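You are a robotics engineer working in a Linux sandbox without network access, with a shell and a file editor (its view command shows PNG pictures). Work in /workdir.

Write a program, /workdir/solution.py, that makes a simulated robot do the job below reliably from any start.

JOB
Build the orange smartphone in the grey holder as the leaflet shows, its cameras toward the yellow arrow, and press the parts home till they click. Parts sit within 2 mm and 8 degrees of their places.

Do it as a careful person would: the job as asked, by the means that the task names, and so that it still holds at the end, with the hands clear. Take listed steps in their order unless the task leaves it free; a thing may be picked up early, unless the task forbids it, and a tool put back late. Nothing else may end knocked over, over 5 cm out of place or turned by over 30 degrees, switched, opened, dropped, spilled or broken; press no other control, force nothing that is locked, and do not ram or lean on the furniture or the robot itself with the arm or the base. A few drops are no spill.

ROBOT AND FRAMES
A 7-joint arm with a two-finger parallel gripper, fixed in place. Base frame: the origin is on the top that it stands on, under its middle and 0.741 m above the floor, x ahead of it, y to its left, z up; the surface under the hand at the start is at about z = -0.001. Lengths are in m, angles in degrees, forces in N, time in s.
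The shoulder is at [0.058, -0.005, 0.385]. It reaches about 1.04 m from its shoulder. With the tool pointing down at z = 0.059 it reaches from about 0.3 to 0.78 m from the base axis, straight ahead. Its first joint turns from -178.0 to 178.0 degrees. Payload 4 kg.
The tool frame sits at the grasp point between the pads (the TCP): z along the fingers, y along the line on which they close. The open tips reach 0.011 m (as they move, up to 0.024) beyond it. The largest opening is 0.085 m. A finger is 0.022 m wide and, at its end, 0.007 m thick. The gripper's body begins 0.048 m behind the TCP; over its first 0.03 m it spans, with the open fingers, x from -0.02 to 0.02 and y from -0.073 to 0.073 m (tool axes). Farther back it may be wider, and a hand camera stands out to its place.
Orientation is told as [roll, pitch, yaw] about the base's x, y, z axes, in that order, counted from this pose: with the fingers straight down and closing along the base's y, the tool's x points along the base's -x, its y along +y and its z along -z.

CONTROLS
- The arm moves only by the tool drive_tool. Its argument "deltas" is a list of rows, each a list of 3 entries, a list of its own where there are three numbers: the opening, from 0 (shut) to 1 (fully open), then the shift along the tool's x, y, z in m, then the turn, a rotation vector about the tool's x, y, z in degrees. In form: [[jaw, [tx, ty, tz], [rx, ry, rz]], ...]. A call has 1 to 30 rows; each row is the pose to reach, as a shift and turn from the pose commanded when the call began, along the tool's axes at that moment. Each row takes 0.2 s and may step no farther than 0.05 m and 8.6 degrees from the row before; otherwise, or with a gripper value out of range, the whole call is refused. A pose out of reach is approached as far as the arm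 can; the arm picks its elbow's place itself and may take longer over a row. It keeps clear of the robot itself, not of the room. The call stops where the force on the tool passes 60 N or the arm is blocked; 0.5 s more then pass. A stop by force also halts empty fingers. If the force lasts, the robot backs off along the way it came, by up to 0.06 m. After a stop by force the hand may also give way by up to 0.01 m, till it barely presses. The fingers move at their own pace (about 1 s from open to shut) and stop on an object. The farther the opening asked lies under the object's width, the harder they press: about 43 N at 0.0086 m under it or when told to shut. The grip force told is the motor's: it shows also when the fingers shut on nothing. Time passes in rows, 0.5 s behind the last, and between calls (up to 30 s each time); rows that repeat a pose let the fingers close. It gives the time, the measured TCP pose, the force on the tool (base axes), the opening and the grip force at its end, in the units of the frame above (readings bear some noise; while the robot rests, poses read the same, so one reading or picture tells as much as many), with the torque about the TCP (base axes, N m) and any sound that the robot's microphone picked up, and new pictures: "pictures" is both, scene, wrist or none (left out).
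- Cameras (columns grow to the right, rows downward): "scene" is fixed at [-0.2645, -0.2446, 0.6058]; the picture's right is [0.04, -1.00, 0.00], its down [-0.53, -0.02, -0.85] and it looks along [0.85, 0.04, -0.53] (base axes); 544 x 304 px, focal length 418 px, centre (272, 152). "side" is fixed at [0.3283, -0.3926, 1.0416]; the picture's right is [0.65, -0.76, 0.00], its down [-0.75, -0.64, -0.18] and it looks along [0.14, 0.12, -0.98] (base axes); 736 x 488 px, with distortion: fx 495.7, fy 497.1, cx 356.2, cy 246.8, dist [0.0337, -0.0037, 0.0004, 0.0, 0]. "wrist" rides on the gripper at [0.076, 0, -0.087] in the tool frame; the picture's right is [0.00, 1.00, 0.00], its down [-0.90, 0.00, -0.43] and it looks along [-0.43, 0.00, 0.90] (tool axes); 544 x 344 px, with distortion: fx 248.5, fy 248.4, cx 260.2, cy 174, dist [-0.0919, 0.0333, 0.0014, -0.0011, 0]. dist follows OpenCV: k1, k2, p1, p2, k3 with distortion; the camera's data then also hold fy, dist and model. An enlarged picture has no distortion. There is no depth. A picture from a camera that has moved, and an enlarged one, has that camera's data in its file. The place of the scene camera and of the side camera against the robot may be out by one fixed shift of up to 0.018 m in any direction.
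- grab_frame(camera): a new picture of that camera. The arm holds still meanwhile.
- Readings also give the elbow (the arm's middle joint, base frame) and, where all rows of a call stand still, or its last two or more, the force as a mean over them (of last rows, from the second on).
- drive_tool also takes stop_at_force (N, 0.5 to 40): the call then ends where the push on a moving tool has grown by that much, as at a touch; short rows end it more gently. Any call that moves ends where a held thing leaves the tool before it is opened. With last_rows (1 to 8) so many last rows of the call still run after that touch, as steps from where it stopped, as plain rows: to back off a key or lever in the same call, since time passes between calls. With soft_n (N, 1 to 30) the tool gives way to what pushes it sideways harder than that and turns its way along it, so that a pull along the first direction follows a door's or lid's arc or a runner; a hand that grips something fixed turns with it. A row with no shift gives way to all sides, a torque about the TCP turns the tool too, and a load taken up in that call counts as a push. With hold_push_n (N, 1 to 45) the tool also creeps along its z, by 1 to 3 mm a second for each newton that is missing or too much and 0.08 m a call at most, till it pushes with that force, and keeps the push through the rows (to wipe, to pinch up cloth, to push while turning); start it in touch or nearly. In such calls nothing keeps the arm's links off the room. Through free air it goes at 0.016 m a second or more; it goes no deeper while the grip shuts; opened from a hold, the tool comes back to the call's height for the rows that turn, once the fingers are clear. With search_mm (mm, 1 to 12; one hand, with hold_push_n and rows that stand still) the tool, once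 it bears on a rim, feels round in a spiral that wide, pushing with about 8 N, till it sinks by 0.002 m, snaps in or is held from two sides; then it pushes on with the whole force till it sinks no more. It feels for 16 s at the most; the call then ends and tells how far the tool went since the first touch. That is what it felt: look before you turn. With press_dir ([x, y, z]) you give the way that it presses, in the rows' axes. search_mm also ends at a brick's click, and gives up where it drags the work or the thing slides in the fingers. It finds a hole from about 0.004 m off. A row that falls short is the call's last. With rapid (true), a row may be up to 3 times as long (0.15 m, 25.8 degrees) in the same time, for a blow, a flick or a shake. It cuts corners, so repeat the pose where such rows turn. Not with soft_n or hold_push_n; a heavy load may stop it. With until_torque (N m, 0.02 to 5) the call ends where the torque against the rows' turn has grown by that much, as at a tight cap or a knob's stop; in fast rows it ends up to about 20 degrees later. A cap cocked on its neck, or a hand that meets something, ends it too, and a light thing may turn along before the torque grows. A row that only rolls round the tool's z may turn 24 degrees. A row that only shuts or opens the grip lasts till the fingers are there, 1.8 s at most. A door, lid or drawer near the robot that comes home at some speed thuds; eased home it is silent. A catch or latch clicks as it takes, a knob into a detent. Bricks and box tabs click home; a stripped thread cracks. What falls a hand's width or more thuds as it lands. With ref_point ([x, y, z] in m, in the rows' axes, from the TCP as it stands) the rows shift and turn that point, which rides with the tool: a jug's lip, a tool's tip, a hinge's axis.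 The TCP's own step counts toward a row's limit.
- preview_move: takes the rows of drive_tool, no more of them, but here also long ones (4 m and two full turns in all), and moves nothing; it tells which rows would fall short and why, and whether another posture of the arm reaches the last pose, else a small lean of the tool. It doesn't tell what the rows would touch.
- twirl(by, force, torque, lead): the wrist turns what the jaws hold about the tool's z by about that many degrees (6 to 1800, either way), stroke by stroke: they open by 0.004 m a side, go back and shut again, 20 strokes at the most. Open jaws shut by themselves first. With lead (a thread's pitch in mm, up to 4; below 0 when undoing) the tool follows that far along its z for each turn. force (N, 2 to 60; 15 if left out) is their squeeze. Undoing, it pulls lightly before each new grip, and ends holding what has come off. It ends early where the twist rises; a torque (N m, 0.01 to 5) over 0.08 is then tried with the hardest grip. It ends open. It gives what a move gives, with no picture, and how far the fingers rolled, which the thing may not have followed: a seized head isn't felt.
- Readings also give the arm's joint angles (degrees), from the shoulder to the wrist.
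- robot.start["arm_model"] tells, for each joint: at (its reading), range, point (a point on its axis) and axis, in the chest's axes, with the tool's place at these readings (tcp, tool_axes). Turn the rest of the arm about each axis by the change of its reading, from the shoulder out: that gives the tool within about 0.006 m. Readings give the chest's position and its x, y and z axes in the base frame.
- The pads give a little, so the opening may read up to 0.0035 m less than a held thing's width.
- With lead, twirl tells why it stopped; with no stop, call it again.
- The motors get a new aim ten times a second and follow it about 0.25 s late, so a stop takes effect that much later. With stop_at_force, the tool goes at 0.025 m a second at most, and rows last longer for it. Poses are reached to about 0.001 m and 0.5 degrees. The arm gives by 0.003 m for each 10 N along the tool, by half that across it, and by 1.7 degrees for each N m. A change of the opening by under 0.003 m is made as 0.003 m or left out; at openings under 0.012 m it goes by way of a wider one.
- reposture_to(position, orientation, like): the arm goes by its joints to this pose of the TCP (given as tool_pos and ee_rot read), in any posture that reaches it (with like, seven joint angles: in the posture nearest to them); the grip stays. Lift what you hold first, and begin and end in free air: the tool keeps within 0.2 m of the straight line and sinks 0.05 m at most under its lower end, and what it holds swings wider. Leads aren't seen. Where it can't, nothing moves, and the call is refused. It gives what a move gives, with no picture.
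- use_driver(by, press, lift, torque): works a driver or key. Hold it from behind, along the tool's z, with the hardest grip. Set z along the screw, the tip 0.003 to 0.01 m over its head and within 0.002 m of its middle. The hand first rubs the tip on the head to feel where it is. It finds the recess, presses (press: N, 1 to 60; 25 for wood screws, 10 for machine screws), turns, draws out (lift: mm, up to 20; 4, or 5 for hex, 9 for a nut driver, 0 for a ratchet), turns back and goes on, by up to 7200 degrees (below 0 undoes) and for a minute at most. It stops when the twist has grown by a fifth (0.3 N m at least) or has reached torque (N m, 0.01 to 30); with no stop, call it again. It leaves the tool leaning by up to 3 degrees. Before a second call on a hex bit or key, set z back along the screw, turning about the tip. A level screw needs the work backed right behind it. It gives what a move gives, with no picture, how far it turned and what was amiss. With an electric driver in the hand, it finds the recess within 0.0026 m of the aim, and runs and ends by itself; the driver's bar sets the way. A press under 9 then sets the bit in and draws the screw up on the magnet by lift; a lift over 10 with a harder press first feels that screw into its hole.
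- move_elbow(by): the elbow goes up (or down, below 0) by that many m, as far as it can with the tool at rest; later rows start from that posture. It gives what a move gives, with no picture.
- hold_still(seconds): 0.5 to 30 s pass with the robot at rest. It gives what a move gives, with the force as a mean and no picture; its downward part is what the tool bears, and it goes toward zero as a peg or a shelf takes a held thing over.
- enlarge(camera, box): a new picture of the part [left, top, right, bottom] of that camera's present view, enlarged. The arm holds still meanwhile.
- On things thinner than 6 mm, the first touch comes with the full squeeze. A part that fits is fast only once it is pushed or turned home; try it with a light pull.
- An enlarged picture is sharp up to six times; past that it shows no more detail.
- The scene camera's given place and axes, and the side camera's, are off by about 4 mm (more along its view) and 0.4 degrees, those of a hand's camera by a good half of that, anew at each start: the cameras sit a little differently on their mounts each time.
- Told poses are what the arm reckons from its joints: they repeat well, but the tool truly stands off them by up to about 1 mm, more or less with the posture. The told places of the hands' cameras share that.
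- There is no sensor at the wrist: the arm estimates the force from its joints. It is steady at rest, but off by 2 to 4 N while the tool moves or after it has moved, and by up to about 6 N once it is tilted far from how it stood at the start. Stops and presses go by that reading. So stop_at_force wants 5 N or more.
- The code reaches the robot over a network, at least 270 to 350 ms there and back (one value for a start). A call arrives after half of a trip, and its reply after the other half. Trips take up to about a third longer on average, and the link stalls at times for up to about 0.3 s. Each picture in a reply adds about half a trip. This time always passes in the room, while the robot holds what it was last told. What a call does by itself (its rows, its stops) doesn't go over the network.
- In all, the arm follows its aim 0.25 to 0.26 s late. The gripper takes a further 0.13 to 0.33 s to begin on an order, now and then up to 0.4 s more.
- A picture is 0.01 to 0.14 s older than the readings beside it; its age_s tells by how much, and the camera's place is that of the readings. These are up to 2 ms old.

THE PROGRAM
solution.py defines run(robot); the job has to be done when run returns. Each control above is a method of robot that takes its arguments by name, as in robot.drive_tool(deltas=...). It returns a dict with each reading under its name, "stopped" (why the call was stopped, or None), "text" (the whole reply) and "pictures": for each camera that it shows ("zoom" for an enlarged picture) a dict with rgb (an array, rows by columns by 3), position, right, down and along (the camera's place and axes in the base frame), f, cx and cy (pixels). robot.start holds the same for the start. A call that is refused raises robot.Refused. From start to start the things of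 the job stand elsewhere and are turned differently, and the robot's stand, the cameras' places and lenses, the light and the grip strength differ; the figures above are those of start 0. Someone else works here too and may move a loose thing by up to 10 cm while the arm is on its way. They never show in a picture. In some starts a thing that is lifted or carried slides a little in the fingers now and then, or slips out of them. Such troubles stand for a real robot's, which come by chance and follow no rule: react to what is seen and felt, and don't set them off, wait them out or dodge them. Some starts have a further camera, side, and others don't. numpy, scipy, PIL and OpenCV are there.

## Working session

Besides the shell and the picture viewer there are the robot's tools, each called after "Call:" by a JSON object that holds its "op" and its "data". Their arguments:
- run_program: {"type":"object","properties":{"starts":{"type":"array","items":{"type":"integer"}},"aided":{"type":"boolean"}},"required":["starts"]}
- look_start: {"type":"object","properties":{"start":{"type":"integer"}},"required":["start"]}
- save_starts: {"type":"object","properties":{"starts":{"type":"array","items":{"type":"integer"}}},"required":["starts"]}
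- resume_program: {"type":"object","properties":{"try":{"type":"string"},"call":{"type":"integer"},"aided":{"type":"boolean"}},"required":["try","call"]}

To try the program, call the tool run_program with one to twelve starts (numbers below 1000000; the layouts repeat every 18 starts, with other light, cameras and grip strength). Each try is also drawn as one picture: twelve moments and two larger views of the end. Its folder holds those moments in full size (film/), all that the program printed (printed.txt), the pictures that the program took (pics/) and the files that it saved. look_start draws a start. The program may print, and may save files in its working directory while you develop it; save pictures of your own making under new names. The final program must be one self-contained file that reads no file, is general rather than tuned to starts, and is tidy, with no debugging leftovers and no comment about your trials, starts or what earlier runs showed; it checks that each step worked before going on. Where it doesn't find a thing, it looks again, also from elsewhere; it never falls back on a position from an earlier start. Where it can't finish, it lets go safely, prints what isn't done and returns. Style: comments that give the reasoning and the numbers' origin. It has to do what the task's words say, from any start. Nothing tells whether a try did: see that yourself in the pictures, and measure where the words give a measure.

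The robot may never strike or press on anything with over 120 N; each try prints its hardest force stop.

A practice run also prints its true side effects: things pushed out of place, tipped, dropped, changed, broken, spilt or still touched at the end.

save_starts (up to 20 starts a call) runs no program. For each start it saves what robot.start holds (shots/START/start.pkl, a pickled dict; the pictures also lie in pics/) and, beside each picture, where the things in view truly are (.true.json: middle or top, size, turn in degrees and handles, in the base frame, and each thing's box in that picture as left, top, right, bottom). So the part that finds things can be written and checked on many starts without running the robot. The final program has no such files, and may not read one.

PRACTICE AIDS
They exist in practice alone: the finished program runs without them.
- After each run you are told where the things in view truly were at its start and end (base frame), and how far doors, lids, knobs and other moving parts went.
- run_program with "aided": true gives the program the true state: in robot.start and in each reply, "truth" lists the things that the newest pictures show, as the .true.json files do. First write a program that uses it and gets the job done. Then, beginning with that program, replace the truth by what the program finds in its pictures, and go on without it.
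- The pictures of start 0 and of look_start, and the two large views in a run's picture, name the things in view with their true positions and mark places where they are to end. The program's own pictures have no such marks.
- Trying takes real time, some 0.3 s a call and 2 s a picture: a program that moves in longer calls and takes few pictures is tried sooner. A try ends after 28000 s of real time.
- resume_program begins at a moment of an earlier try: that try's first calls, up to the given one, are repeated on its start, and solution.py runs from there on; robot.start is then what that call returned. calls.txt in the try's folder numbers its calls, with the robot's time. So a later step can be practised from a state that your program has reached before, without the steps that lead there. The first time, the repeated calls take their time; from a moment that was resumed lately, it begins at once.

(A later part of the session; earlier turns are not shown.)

```bash
cd /workdir && cat src/5_bench.py
```

```text
# ----------------------------------------------------------------- the bench

MAT, STAND = 3.8, 7.0  # a mat's thickness, and the height of the stands that carry the parts on it
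SURVEY = 310.0  # the TCP's height for looking round, above the leaflets
CARRY = 72.0  # the TCP's height above the table on the way, clear of the finished phone
LIKELY, SURE = 0.45, 0.7  # the least score of a thing that is partly hidden, and the most that another thing gets
TILE = 130.0  # so much of the table shows the smallest part well enough in one picture
CELL, REACH = 1.5, 800  # the size of a cell in the map of the table, and how many there are to each side
FLAT = (2, 2, 0.01, 0.1, 0.1, 5)  # how far off the pose of a level thing at a known height may be
AFAR = (4, 4, 1.5, 0.1, 0.1, 5)  # the same for a level thing seen from high up, whose size tells little of its height
LEVEL = (4, 4, 4, 0.1, 0.1, 5)  # the same for a level thing seen from close by
FREE = (6, 6, 6, 8, 8, 5)  # the same for a thing that lies anyhow
# Points on the outside of the hand and its camera, and of the wrist behind them, in the tool's axes.
HULL = np.array([(93, 0, -93), (80, 25, -85), (80, -25, -85), (-51, 0, -78), (45, 0, -150), (-45, 0, -150)]
                + [(0, side * y, z) for side in (1, -1) for y, z in ((45, -20), (70, -55), (45, -150))])
WRIST = np.array([(0, y, z) for y in (-55, 55) for z in (-230, -310, -390)])
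# What a wide view shows at a pixel: bare table; that or the kit's mats; that or anything that they surround.
BARE, FLOORING, LOW = range(3)


def floor_masks(view):
    """The table is the commonest colour with little red in it; the mats have still less."""
    tint = hue(cv2.blur(view.rgb, (3, 3)))[0]
    cool = tint[(tint[..., 0] < -0.1) & (tint[..., 1] > tint[..., 2] + 0.08)]
    table = np.median(cool, axis=0) if len(cool) else np.array([-0.3, 0.2, 0.1])
    bare = (norm(tint - table, axis=2) < 0.11).astype(np.uint8)
    plain = cv2.morphologyEx(bare | (tint[..., 0] < table[0]), cv2.MORPH_OPEN, np.ones((5, 5)))
    return cv2.medianBlur(bare, 3), cv2.morphologyEx(plain, cv2.MORPH_CLOSE, np.ones((19, 19))), binary_fill_holes(plain)


class Bench:
    """Finds things, and keeps track of where they are and where there is room."""

    def __init__(self, robot, arm):
        self.robot, self.arm = robot, arm
        self.at = {}  # the latest pose of each thing whose place is known
        self.last = {}  # where each lost part was last
        self.fallen = set()  # the parts that may not be face up
        self.shapes = {}  # the shape that each part shows
        self.stands = {}  # boxes round the stands that parts were taken from
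        self.mirages = []  # (part, pose) where a closer look did not find it
        self.overviews = []  # (wide view, its three masks)
        self.table = 0.0
        self.mats = np.zeros((2 * REACH + 1,) * 2)  # a map of the table; positive where the latest views show a mat

    def shape(self, part):
        return self.shapes.get(part, part)

    def note(self, part, shape, T):
        """The kit is laid out the way round that it goes in, so of like turns the one nearest to the holder's is taken."""
        askew = yaw_of(T) - yaw_of(self.at[HOLDER])
        if shape.folds:
            turn = wrap(askew, 360 / shape.folds) - askew
        else:  # a round part that leans is to be taken across its level diameter
            turn = np.degrees(np.arctan2(T[2, 1], T[2, 0])) if tilt_of(T) > 10 else -askew * (shape is part)
        self.at[part], self.shapes[part] = T @ level(yaw=turn), shape

    def lose(self, part, T):
        self.at.pop(part, None)
        self.last[part] = T

    def find_holder(self):
        """The fixed cameras suggest where the holder is and the hand's camera confirms it."""
        def suggestions():
            for camera in sorted(set(self.robot.start["pictures"]) - {"wrist"}):
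                view = View(self.robot.grab_frame(camera=camera)["pictures"][camera])
                yield from (s.T for s in spot(view, HOLDER, level(450, 0, self.table), 850)[:2] if s.score > 0.3)
            for bearing, distance in itertools.product((0, -40, 40, -80, 80), (400, 650)):
                yield level(yaw=bearing) @ level(distance, 0, self.table)

        for guess in suggestions():
            for sighting in spot(self.oversee(guess[:3, 3]), HOLDER, guess, 250, spread=(5, 5, 10, 0.1, 0.1, 5)):
                if sighting.score > 0.5:
                    self.at[HOLDER], self.table = flattened(sighting.T), sighting.T[2, 3]
                    return
        raise Trouble("the holder is not in sight")

    def oversee(self, point):
        """Takes a wide view from high above a point, or from as near to that as the arm gets."""
        arm = self.arm
        out = point[:2] - arm.shoulder[:2]
        place = arm.shoulder[:2] + out * np.clip(norm(out), 300, 670) / norm(out)
        arm.jaw = 0
        arm.travel(arm.upright(*place, SURVEY, np.copysign(90, arm.joints[6])), SURVEY)
        view = arm.look()
        self.chart(view)
        return view

    def chart(self, view):
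        masks = floor_masks(view)
        self.overviews.append((view, masks))
        mats = cv2.morphologyEx((masks[FLOORING] > masks[BARE]).astype(np.uint8), cv2.MORPH_OPEN,
                                cv2.getStructuringElement(cv2.MORPH_ELLIPSE, (13, 13)))
        (column, row), n = (view.T[:2, 3] / CELL).astype(int), 220
        points = lattice(level(column * CELL, row * CELL), n, CELL, self.table + MAT / 2)
        votes = cv2.remap(2.0 * mats - 1, view.pixels(points).astype(np.float32), None, cv2.INTER_LINEAR)
        window = self.mats[REACH + row - n:REACH + row + n + 1, REACH + column - n:REACH + column + n + 1]
        window += 0.6 * view.shows(points) * (votes - window)

    def tiles(self, near, half):
        """Enlarged pictures of the table round the holder, outward from `near`, each with the pose of its middle."""
        tiles = carry(self.at[HOLDER], [(x * TILE, y * TILE, 0) for x in range(-3, 4) for y in (-2, -1, 0, 1)])
        tiles = [near] + [t for t in tiles if norm(t[:2] - near[:2]) > 30]
        while tiles:
            # The hand stays where it is for as long as that gives a good view of some tile.
            offsets = abs(carry(inv(self.arm.T), tiles))
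            handy = (offsets[:, 0] < 55) & (offsets[:, 1] < 210) & (self.arm.T[2, 3] > SURVEY - 10)
            k = np.argmin(norm(tiles - near, axis=1) - 1000 * handy)
            tile = tiles.pop(k)
            if not handy[k]:
                try:
                    self.oversee(tile)
                except Trouble as trouble:
                    print(f"{trouble}; looking elsewhere")
                    continue
            middle = level(*tile[:2], self.table + 6, yaw_of(self.arm.T))
            yield self.arm.look(carry(middle, [(x, y, 0) for x in (-half, half) for y in (-half, half)])), middle

    def survey(self, parts):
        """Looks over the table until each of the parts has been seen clearly."""
        best = dict.fromkeys(sorted(parts, key=lambda part: -part.size.prod()), LIKELY)
        half = TILE / 2 + 20 + 0.7 * min(part.size.max() for part in parts)
        for view, middle in self.tiles(self.at[HOLDER][:3, 3], half):
            for sighting in (s for part in best if best[part] < SURE for s in spot(view, part, middle, half + 15, spread=AFAR)):
                part, z = sighting.shape, np.clip(sighting.T[2, 3], self.table, self.table + MAT + STAND)
                T = view.slide(flattened(sighting.T), z)
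                # Screws, pockets and chips look like small parts, and these like each other.
                unsure = [p for p in parts if best[p] < SURE or p.size.max() < 30]
                if not self.may_lie_at(T, LOW) or part.size.max() < 30 and not self.vacant(T[:3, 3], 0, *unsure):
                    continue
                rivals = [p for p in parts if p is part or p in self.at and apart(self.at[p], T) < 6]
                score, bar = sighting.seen_in(view), max(best[p] for p in rivals)
                if score < max(bar - 0.1, 0.3) or bar > 0.85:
                    continue
                close = self.arm.look(carry(T, part.corners(16)))
                score = max([s.seen_in(close) for s in spot(close, part, T, 5, 8, AFAR)], default=0)
                if score > bar:
                    for rival in rivals:
                        best[rival] = LIKELY
                        self.at.pop(rival, None)
                    best[part] = score
                    self.note(part, part, T)
            if min(best.values()) >= SURE:
                return

    def may_lie_at(self, T, layer):
        """Rules out the pictures on the leaflets, and with FLOORING also other people's things."""
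        return self.seen_against(T[None, :3, 3], layer).max() > 0 or apart(T, self.at[HOLDER]) < 100

    def credit(self, part, shape, T):
        """How far a sighting is to be believed, going by where it is."""
        # The top of another thing may look like the part; any patch of one colour may look like its plain back.
        patches = [(P @ level(face.x, face.y), face.w * face.h) for thing, P in self.at.items()
                   if thing is not part and apart(T, P) < 100 and (thing in (HOLDER, FRAME) or not self.covered(thing))
                   for face in (thing.faces[:1] if shape is part and thing is not HOLDER else thing.faces)]
        if shape is not part:
            patches += [(P @ level(*np.add(low, high) / 2), np.subtract(high, low)[:2].prod()) for P, low, high in self.fixtures()]
        twin = any(apart(T, P) < 5 and 0.35 < area / shape.size.prod() < 2 for P, area in patches)
        misled = sum(p is part and apart(T, P) < 5 for p, P in self.mirages)
        return self.may_lie_at(T, LOW if shape is part else FLOORING) * 0.55 ** twin * 0.85 ** misled

    def search(self, part):
        """Finds a lost part, however it lies. What might be it is enlarged and read, outward from where it was."""
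        near, half = self.last.get(part, self.at[HOLDER]), TILE / 2 + 12 + 0.7 * part.size.max()
        best, read = Sighting(0.4, None, None), []
        self.fallen.add(part)
        for k, (view, middle) in enumerate(self.tiles(near[:3, 3], half)):
            on_holder = apart(middle, self.at[HOLDER]) < half + 60
            hints = [s.T for z in (0, BED)[:1 + on_holder] for shape in [part] + part.overturned
                     for s in spot(view, shape, raised(middle, z), half + 15, spread=AFAR)
                     if s.score > (0.25 if shape is part else 0.45) and self.credit(part, shape, self.land(view, s.T)) > 0.6]
            hints += [T for T in blobs(view, part, middle, half) if apart(T, self.at[HOLDER]) > 30
                      and self.credit(part, part.overturned[0], self.land(view, T)) > 0.6 and self.vacant(T[:3, 3], 2, HOLDER)]
            for T in [self.land(view, T) for T in hints]:
                if best.score < 0.65 and not any(apart(T, P) < 6 for P in read):
                    read.append(T)
                    close = self.arm.look(carry(T, part.corners(16)))
                    for sighting in self.readings(part, close, T, 6 + part.size.max() / 8):
                        P = self.land(close, flattened(sighting.T))
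                        score = sighting.score * self.credit(part, sighting.shape, P) * (1 - apart(P, near) / 2000)
                        if score > best.score:
                            best = Sighting(score, P, sighting.shape)
            if best.score > (0.65 if k < 4 else 0.55):
                break
        if best.T is None:
            raise Trouble(f"the {part.name} is not in sight")
        self.note(part, part, best.T)  # how it lies is left to a closer look
        if best.shape is part and best.score > SURE:
            self.fallen.discard(part)

    def land(self, view, T):
        """Moves a pose along the line of sight onto whatever is known to be there."""
        ray = np.array([view.slide(T, self.table + z) for z in np.arange(36.5, -1, -1)])
        return ray[np.argmax(self.depths(ray[:, :3, 3], None) > 0)]

    def readings(self, part, view, T, radius):
        """How a part may lie within `radius` of T, going by one picture; the likeliest way comes first."""
        low = flattened(self.land(view, T))
        heights = {3 * round(z / 3) for z in (T[2, 3], low[2, 3], self.table + MAT + STAND)}
        flat = [view.slide(flattened(T), z) for z in heights]
        leaning = [raised(low, 4) @ level(yaw=yaw) @ pose(turn=(0, tilt, 0)) for yaw in range(0, 360, 45)
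                   for tilt in (20, 40, 58) if np.sin(np.radians(tilt)) * part.size.min() < BED]
        found = []
        # A plain shape also fits the outline of the part face up, so it has to fit much better.
        ways = [([part], flat + [T] * int(tilt_of(T) > 3), FREE, 1), ([part], leaning, FREE, 0.9),
                (part.overturned[:1], flat, FREE, 0.8), (part.overturned[1:], flat, LEVEL, 0.78)]
        for shapes, guesses, spread, weight in ways if part in self.fallen else ways[:2]:
            if not any(s.score > SURE and s.shape is part for s in found):
                found += [Sighting(s.score * weight, s.T, shape) for shape in shapes for guess in guesses
                          for s in spot(view, shape, guess, radius, spread=spread)[:1]
                          if shape is not part or part not in self.fallen or shows_face(view, part, s.T)]
        return sorted((s for s in found if s.score > LIKELY), key=lambda s: -s.score)

    def examine(self, part):
        """Measures a loose part from close by, however it lies and whatever it lies on; returns the view."""
        arm, T = self.arm, self.at[part]
        self.lose(part, T)
        view = arm.look(carry(T, part.corners(16)))
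        found = self.readings(part, view, T, 16)
        if not found:
            self.mirages.append((part, T))
            raise Trouble(f"the {part.name} is not where it was")
        T, shape = found[0].T, found[0].shape
        if shape is part and tilt_of(T) > 10 and part.size.max() < 30:
            # In one picture a small thing's tilt looks like its mirror image; a second picture tells them apart.
            here = arm.T
            arm.move(arm.within_reach(pose(45 * flattened(here)[:3, 0]) @ here))
            views = [view, arm.look(carry(T, part.corners(16)))]
            arm.move(here)
            T = max((fit(part, views, s.T, FREE, 2) for s in found[:8] if s.shape is part), key=lambda f: f[1])[0]
        if shape is not part:  # a bare outline tells little of the distance
            T = flattened(fit(shape, [view], self.land(view, flattened(T)), FLAT, 2)[0])
        # The tilt of a small thing is uncertain: it counts only if it lifts a corner noticeably.
        elif np.ptp(carry(T, shape.corners())[::2, 2]) < 1.5 or tilt_of(T) < 1.5:
            T = flattened(fit(shape, [view], flattened(T), LEVEL)[0])
            T = view.slide(T, max(T[2, 3], self.table))
            self.fallen.discard(part)
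        if shape in part.overturned[1:]:
            T, shape = on_side(view, part, shape, T), part
        self.note(part, shape, T)
        return view

    def fixtures(self):
        return [(self.at[HOLDER], low, high) for low, high in HOLDER_BOXES] + list(self.stands.values())

    def covered(self, part):
        return self.overlap(carry(self.at[part], [(0, 0, part.height)]), part) > 0

    def depths(self, points, but):
        """How far each point would have to rise to be clear of the table, the mats and all things but one."""
        column, row = np.clip(points[:, :2] / CELL + REACH + 0.5, 0, 2 * REACH).astype(int).T
        depths = self.table + MAT * (self.mats[row, column] > 0) - points[:, 2]
        boxes = self.fixtures() + [self.shape(thing).box(T, 0.3) for thing, T in self.at.items() if thing not in (HOLDER, but)]
        span = norm(np.ptp(points, axis=0)) + 110
        for T, low, high in boxes:
            if norm(T[:2, 3] - points[0, :2]) < span:
                q = carry(inv(T), points)
                over = ((q[:, :2] > low[:2]) & (q[:, :2] < high[:2])).all(1) & (tilt_of(T) < 50 or q[:, 2] > low[2])
                sunk = T is self.at.get(FRAME) and np.max([face.depth(q[over]) for face in FRAME.faces[2:]], 0) > 1
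                depths[over] = np.maximum(depths[over], high[2] - (RIM - FLOOR) * sunk - q[over, 2])
        return depths

    def overlap(self, points, but):
        return self.depths(points, but).max()

    def vacant(self, points, margin, *but):
        """Whether points, seen from above, are `margin` clear of all known things but some."""
        return np.all([(abs(carry(inv(flattened(T)), points)[..., :2]) > self.shape(thing).size / 2 + margin).any(-1)
                       for thing, T in self.at.items() if thing not in but], 0)

    def seen_against(self, points, layer):
        """For each wide view, 1 where it shows a point against that layer, -1 against anything else, 0 if not at all."""
        votes = []
        for view, masks in self.overviews:
            column, row = np.moveaxis(np.clip(view.pixels(points), 0, view.shape - 1).round().astype(int), -1, 0)
            votes.append(view.shows(points) * (2 * masks[layer][row, column].astype(int) - 1))
        return np.array(votes)

    def bare(self, points, but=None):
        return (self.seen_against(points, BARE).sum(0) > 0) & self.vacant(points, 3, but)

    def doubts(self, T):
        """How many points of the hand would be where the camera has not seen through to the table."""
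        return (self.seen_against(carry(T, HULL), LOW).max(0) < 1).sum()

    def roomy(self, T, but):
        """Whether a hand that leans far has only low things under it, and only flooring where it comes close."""
        points = carry(T, np.vstack([HULL, WRIST]))
        below, heights = points * (1, 1, 0) + (0, 0, self.table), points[:, 2] - self.table
        return (((self.seen_against(below, LOW).max(0) > 0) | (heights > 280))
                & ((self.seen_against(below, FLOORING).max(0) > 0) | (heights > 50))
                & (self.bare(below, but) | (heights > MAT + STAND + 10))).all()
```

```bash
cd /workdir && sed -n 1,300p src/6_job.py
```

```text
# ------------------------------------------------------------------- the job

PLAY = 2.5  # between a part and each open pad
BITE = 4.2  # with less of a part's side between them, the chamfered tips tend to ride up over it
SQUEEZE = 9.0  # an opening so far under a part's width gives the full grip
LEANS = sorted([*range(-20, 20, 4), *range(20, 61, 5)], key=abs)  # the camera is on the high side above 0
OVER = (65, -57)  # the utmost leans at which the hand's body, and its camera, still clear the table


class Grip:
    """A way to hold a part.

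    The pads close along the y axis of `origin`, a pose in the part's axes. The hand is shifted along
    the pads and leant about that axis. The tips' lowest corner is `foot` above the origin.
    """

    def __init__(self, width, origin, shift, lean, foot, side=BITE):
        self.width, self.origin, self.shift, self.lean, self.side = width, origin, shift, lean, side
        angle, tip = np.radians(abs(lean)) + 1e-9, fingertip(width)
        # Leaning pads meet the part only on either side of their low corner; that stretch is centred.
        ahead, behind = min((side - foot) / np.tan(angle), 2 * PAD * np.cos(angle)), (side - foot) * np.tan(angle)
        middle = np.sign(lean) * (PAD * np.cos(angle) + (behind - ahead) / 2)
        self.T = origin @ pose((shift - middle, 0, foot + PAD * np.sin(angle)), (0, lean, 0)) @ DOWN @ level(z=-tip)
        # The fingers' outline as (distance from the pad, height above the tip), from gripping to open.
        play, half = PLAY * (width > 0), PAD + 0.8 * (abs(lean) < 15)
        outline = [(0.5, 0.9), (1.4, 0), (2.6, 0), (3.8, 0)] + [
            (u + play, h) for u, h in ((3.8, 0), (5.4, 1.6), (7, 3.2), (10, 10), (17, 25))]
        self.points = carry(self.T, [(x, s * (width / 2 + u), tip - h) for u, h in outline for s in (1, -1)
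                                     for x in np.linspace(-half, half, 12)])

    def bite(self, edge):
        """How deep between the pads some 3 mm of an edge lie; its points are 1 mm apart."""
        x, _, z = carry(inv(self.T), edge).T
        inside = (PAD - abs(x)) * (1 if abs(self.lean) > 30 else 9)  # a pad that leans far bites with its side
        return np.sort(np.minimum(fingertip(self.width) - z, inside + 1.4 * (inside > 0)))[-4]


def handles(shape, face, T):
    """The four ways to grip a face of a shape that lies at T, each for a hand that stands as upright as it can.

    Yields the grip's origin, the width, the length, the height, and points along the top edge.
    """
    for yaw in (0, 90, 180, 270):
        length, width = (face.h, face.w) if yaw % 180 else (face.w, face.h)
        middle, top = level(face.x, face.y, 0, yaw), min(face.z + 0.3 + shape.legs * bool(yaw % 180), shape.height)
        righted = pose(turn=(0, np.degrees(np.arctan2(*(T @ middle)[2, [0, 2]])), 0))
        x, _, z = carry(inv(righted), [(u * length / 2, 0, v) for u in (-1, 1) for v in (0, top)]).T
        straight = max(length / 2 - face.r, 1.5)
        edge = carry(middle, [(u, 0, top) for u in np.linspace(-straight, straight, int(2 * straight) + 1)])
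        yield middle @ righted @ pose((x.mean(), 0, z.min())), width, length, np.ptp(z), edge


@dataclass
class Hold:
    """A part in the hand, and what is to become of it."""
    part: Model
    grip: Grip
    release: float  # the hand's lean if the part is laid aside
    direct: bool = False  # whether it can go straight to its seat
    T: np.ndarray = None  # its pose in the tool's axes


class Job:
    def __init__(self, robot):
        self.arm = Arm(robot)
        self.bench = Bench(robot, self.arm)
        self.at = self.bench.at
        self.hold = None
        self.built, self.clicked = [], []  # the steps that are done, and those of them that a catch holds
        self.tried = []  # the hand's poses in the latest grips, as long as they fail

    def seat(self, step):
        return self.at[step.base] @ step.seat

    def travel(self, goal):
        self.arm.travel(goal, self.bench.table + CARRY)

    def above(self, T):
        return raised(T, max(self.bench.table + CARRY - T[2, 3], 12))

    def reaches(self, T):
        """Whether the arm gets to a pose and above it, short of the wrist's stops at 175 and 117 degrees."""
        arm, above = self.arm, self.above(T)
        return min(arm.leeway(T), arm.leeway(above)) > 4 and abs(arm.twist(T)) < 168 and arm.bend(above) < 105

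    def feel(self, T, doubt):
        """Touches down with the shut fingers on a surface within `doubt` of the tips' pose T; returns its height."""
        arm = self.arm
        arm.jaw = 0
        self.travel(raised(T @ DOWN, fingertip(0) + doubt + 2))
        if not arm.touch(2 * doubt + 8):
            raise Trouble("there is nothing under the fingers")
        return arm.T[2, 3] - fingertip(0)

    def prepare(self):
        """Finds the work, the true place of the hand's camera, and the holder's height."""
        arm, bench = self.arm, self.bench
        bench.find_holder()
        bench.survey([FRAME])
        if FRAME not in self.at:
            bench.search(FRAME)
        # The shut fingers stand out against the frame, and show where the camera sits on the hand.
        self.travel(arm.within_reach(arm.upright(*self.at[FRAME][:2, 3], bench.table + CARRY)))
        sides = np.array([[0, 0, 1, PAD], [1, 0, 0, 0], [0, 1, 0, 3.6], [0, 0, 0, 1.0]])
        view = arm.look(carry(arm.T @ sides, FINGERS.corners(8)))
        view.boxes = []
        sightings = spot(view, FINGERS, arm.T @ sides, 8, 0, (4, 4, 4, 0.01, 0.01, 0.01))
        if not sightings:
            raise Trouble("the camera does not make out the fingers")
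        arm.mount = pose(sides[:3, 3] - (inv(arm.T) @ sightings[0].T)[:3, 3]) @ arm.mount
        # The fingers are too small to tell the camera's distance well. The frame tells it, once it is touched.
        bench.examine(FRAME)
        height = self.feel(level(*carry(self.at[FRAME], (0, 0, FLOOR)), yaw_of(arm.T)), 4) - FLOOR
        arm.rise(12)
        bench.examine(FRAME)
        ray = sides[:3, 3] - arm.mount[:3, 3]
        arm.mount = pose(ray / ray[2] * (self.at[FRAME][2, 3] - height)) @ arm.mount
        bench.table = self.feel(arm.upright(*carry(self.at[HOLDER], (0, 0, BED))) @ DOWN, 12) - BED
        self.at[HOLDER][2, 3] = bench.table
        arm.move(arm.within_reach(raised(arm.T, 110) @ level(-30)))
        sightings = spot(arm.look(), HOLDER, self.at[HOLDER], 20, 10, FLAT)
        if not sightings or sightings[0].score < 0.4:
            raise Trouble("the holder is not where it seemed")
        self.at[HOLDER] = flattened(sightings[0].T)
        bench.survey([step.part for step in STEPS[1:]])

    def grips(self, part, leans):
        """The ways to take a part as it lies, each with the first of `leans` that works, and their costs."""
        arm, bench, T, shape = self.arm, self.bench, self.at[part], self.bench.shape(part)
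        ground = carry(T, shape.corners())[:, 2].min()
        on_stand = ground > bench.table + MAT + 2.5 and bench.vacant(T[:3, 3], 0, *(set(self.at) - {HOLDER}))
        # Off its stand the port board is too thin for the tips, and is taken by the sides of its socket.
        face = shape.faces[1 if shape is PORT_BOARD and not on_stand and tilt_of(T) < 8 else 0]
        for origin, width, length, side, edge in handles(shape, face, T):
            if tilt_of(T @ origin) > 40 or face is PORT_BOARD.faces[1] and width != face.w:
                continue
            within = max(length / 2 - face.r - PAD, PAD - length / 2, 5.5)
            shifts = {s * shift for shift in (0, within / 2, within, length / 2 - face.r + PAD - 4.5) for s in (1, -1)}
            for shift, foot in itertools.product(shifts, {np.clip(side - BITE, -1.7, limit) for limit in (0.3, side)}):
                for lean in leans if width < OPEN - 10 else ():
                    grip = Grip(width, origin, shift, lean, foot, side)
                    hand, points = T @ grip.T, carry(T, grip.points)
                    if lean and foot > 0.3 or not self.reaches(hand):
                        continue
                    lift = max(bench.overlap(points, part), ground - STAND * on_stand - points[:, 2].min(),
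                               (shape.height_at(grip.points) - grip.points[:, 2]).max(), 0)
                    bite, doubts = grip.bite(edge - lift * T[2, :3]), bench.doubts(hand)
                    if bite > 1.6 and doubts < 7 and bench.overlap(carry(hand, HULL), part) - lift < -2:
                        failed = sum(apart(hand, P) < 3 and abs(yaw_of(inv(hand) @ P)) < 20 for P in self.tried)
                        yield grip, (0.3 * abs(shift) / within + 2 * (abs(shift) > within) + abs(shift) / 40
                                     + abs(lean - leans[0]) / 8 + tilt_of(T @ origin) / 6 + 0.3 * (foot > 0.3)
                                     + 3 * max(BITE - bite, 0) + lift / 10 + 0.4 * doubts + 2 * failed
                                     + min(abs(arm.twist(hand) - arm.twist(arm.T)), 90) / 200)
                        break

    def plan(self, step):
        """The best way to take a part, or None if it is out of reach as it lies."""
        arm, bench, part, options = self.arm, self.bench, step.part, []
        T, shape = self.at[part], bench.shape(part)
        there = raised(self.seat(step), 1.8 if step.lowered else step.hover - 0.15)
        for grip, cost in self.grips(part, LEANS):
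            flat = np.degrees(np.arctan2(grip.T[2, 0], -grip.T[2, 2]))
            if tilt_of(T) > 50:  # it is tipped far enough to topple, from the pads' lower corner
                options.append((cost + np.sign(flat) * (grip.shift / 5 - 1), Hold(part, grip, np.clip(flat, -52, 55))))
            options.append((cost + 14, Hold(part, grip, np.clip(flat, -25, max(grip.lean, 25)))))
            if shape is part and tilt_of(T) < 0.5 and abs(grip.lean) <= 12 and self.reaches(there @ grip.T):
                drop = max(bench.overlap(carry(there, grip.points), part), 0)
                swing = abs(arm.twist(there @ grip.T) - arm.twist(T @ grip.T))
                options.append((cost + 1.5 * drop + 0.4 * bench.doubts(there @ grip.T) + swing / 600,
                                Hold(part, grip, grip.lean, direct=True)))
        # A part on its face is taken by a hand that leans one way, and let go leaning the other way.
        # That brings it only a little past the vertical, so it is turned end over end, and topples best if slender.
        for grip, cost in self.grips(part, OVER[:1]) if shape is part.overturned[0] else ():
            if bench.roomy(T @ grip.T, part):
                stout = part.height / part.size.prod() * grip.width
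                options.append((cost - grip.shift / 5 + 15 * stout - 6 + abs(arm.twist(T @ grip.T)) / 60,
                                Hold(part, grip, OVER[1])))
        return min(options, key=lambda option: option[0])[1] if options else None

    def swing(self, part):
        """Draws the near end of a far part round, so that a leaning hand can take it by its sides."""
        arm, T = self.arm, flattened(self.at[part])
        if part.size[0] > part.size[1]:
            T = T @ level(yaw=90)
        width, length = sorted(part.size)
        across, along, _ = np.sign(carry(inv(T), arm.shoulder))
        start = level(*carry(T, (-across * (width / 2 + 18), along * 0.38 * length, 0)))
        poses = (start @ Grip(0, level(yaw=arm.heading(start @ DOWN)), 0, lean, 16, 16).T for lean in LEANS)
        goal = next((P for P in poses if self.reaches(raised(P, -16))), None)
        if goal is None:
            self.bench.mirages.append((part, T))
        else:
            arm.jaw = 0
            self.travel(goal)
            arm.touch(26)
            arm.rise(4.5)  # the first 2.5 mm only unload the joints
            arm.drive(line(arm.T, pose(T[:3, 0] * across * (16 + 0.3 * length)) @ arm.T, 4), stop_at_force=12)
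            arm.move(self.above(arm.T))
        self.bench.lose(part, T)

    def drag_out(self, part):
        """Drags a part that the fingers cannot get round to the most open ground near it."""
        arm, bench, T, shape = self.arm, self.bench, self.at[part], self.bench.shape(part)
        corners = carry(T, shape.corners(-2))
        foot = level(*corners.mean(0)[:2], corners[:, 2].min() + 1.2)
        corners[:, 2] = foot[2, 3]
        around = lattice(foot, 6, (part.size.max() / 2 + 12) / 6).reshape(-1, 3)
        self.tried, ways = [], []
        bench.mirages.append((part, T))
        self.put_finger_on(part, raised(foot, np.ptp(carry(T, shape.corners())[:, 2]) - 1.2 - part.height), 15)
        for yaw in range(0, 360, 15):
            for shift in carry(level(yaw=yaw), [(far, 0, 0) for far in range(10, 121, 5)]):
                crowding = (bench.depths(around + shift, part) > 0).mean()
                blocked = (bench.depths(corners + shift, part) > 0).mean()
                ways.append((crowding + blocked + norm(shift) / 500 + (arm.leeway(pose(shift) @ arm.T) < 10), *shift))
                if blocked > 0.3:
                    break
        shift, start = pose(min(ways)[1:]), raised(arm.T, -1.5)
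        bench.lose(part, shift @ T)
        arm.drive([start, start] + line(start, shift @ start, 5), rest=1, stop_at_force=12)
        arm.rise(20)

    def approach(self, step):
        """Goes above a part until a look from there confirms the way to take it; returns that way and the view."""
        arm, bench, part, view = self.arm, self.bench, step.part, None
        for k in range(10):
            if part not in self.at:
                bench.search(part)
            hold = self.plan(step)
            if hold is None and norm(arm.wrist(arm.upright(*self.at[part][:3, 3]))) > arm.spans[1] - 30:
                self.swing(part)
                continue
            if view and (hold is None or len(self.tried) > 2):
                self.drag_out(part)
                view = None
                continue
            goal = self.above(self.at[part] @ hold.grip.T if hold else arm.upright(*self.at[part][:3, 3]))
            if hold and view and arm.is_at(goal, 16):
                return hold, view
            arm.jaw = min(hold.grip.width + 30, OPEN) if hold else OPEN  # out of the camera's way
            self.travel(goal)
            T, shape = self.at[part], bench.shape(part)
            view = bench.examine(part)
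            moved = abs(carry(inv(T) @ self.at[part], shape.corners()) - shape.corners()).max()
            if hold and k > 1 and bench.shape(part) is shape and moved < k + 1:  # two ways may be equally good
                return hold, view
        raise Trouble(f"there is no way to take the {part.name}")

    def pick(self, step):
        arm, bench, part = self.arm, self.bench, step.part
        hold, view = self.approach(step)
        T, shape, grip = self.at[part], bench.shape(part), hold.grip
        points = carry(T, grip.points)
        ground = points[:, 2].min() + bench.overlap(points, part)
        start = raised(T @ grip.T, max(ground - points[:, 2].min(), 0) + 4)
        arm.jaw = grip.width + 2 * PLAY
        arm.follow(line(arm.T, raised(start, grip.side + 4)) + [raised(start, grip.side + 2), raised(start, grip.side - 1), start])
        # The camera is vague about heights, so the open fingers feel for the ground, unless a loose part is there.
        if bench.vacant(points, 0, part, HOLDER, *(done.part for done in self.built)).all() and arm.touch(STAND + 14):
            tips = carry(arm.T, [(x, y * (arm.opening / 2 + 2.6), fingertip(arm.opening))
                                 for x in (-PAD, PAD) for y in (-1, 1)])[:, 2]
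            ground = min(tips.mean(), tips.min() + 0.2)
        stand = ground + STAND - part.legs * (shape is part)  # legs hang over a stand
        under_tips = max(shape.height_at(grip.points).max(), 0)
        height = min(ground - under_tips, stand, T[2, 3] + bench.overlap(carry(T, shape.corners(-1)[::2]), part),
                     key=lambda z: abs(z - T[2, 3]) + 2 * (z not in (ground - under_tips, stand)))
        sink = 0
        if tilt_of(T) < 0.5 and abs(height - T[2, 3]) < (2.5 if shape is part else 6):
            T = self.at[part] = flattened(fit(shape, [view], view.slide(T, height), FLAT)[0])
            if height == stand:
                half = np.append(part.size * (0.3, 0.4) + 0.4, 0)  # a stand is 0.6 by 0.8 of its part
                bench.stands.setdefault(part, (raised(T, ground + STAND - height), -half, half))
        else:
            hold.direct, sink = False, 8  # its pose is too uncertain: it is taken low down, and laid flat first
        lift = ground - carry(T, grip.points)[:, 2].min() + 0.1
        arm.settle(raised(T @ grip.T, max(lift, -sink)), carry(inv(grip.T), shape.corners()), (0.45, 0.45, 0.25))
        hold.T, self.hold = inv(arm.T) @ T, hold
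        self.tried.append(arm.T)
        arm.grip(grip.width + 1.5)
        if under_tips:  # tips that bear down ride up less readily over the rounded socket
            arm.rise(-4)
        arm.grip(grip.width - SQUEEZE)
        if abs(arm.opening - grip.width + 0.3) > 1.4:
            raise Trouble(f"the fingers missed the {part.name}")
        arm.drive([raised(arm.T, 2), raised(arm.T, 5)] + line(raised(arm.T, 5), self.above(arm.T), 10))
        del self.at[part], self.tried[:]

    def check_hold(self, view):
        """Measures how the part sits in the hand. The pads centre it, but it may slide along them."""
        arm, hold = self.arm, self.hold
        planned = inv(hold.grip.T)
        guess = arm.T @ planned @ flattened(hold.grip.T @ hold.T)
        for sighting in spot(view, hold.part, guess, 5, 3, (2, 2, 0.01, 0.5, 0.5, 2)):
            T = inv(arm.T) @ sighting.T
            if sighting.score > 0.3 and abs(T[1, 3] - planned[1, 3]) < 1 and arm.opening > hold.grip.width - 2:
                hold.T = T
                return
        raise Trouble(f"the {hold.part.name} does not sit in the fingers")

    def let_go(self):
```

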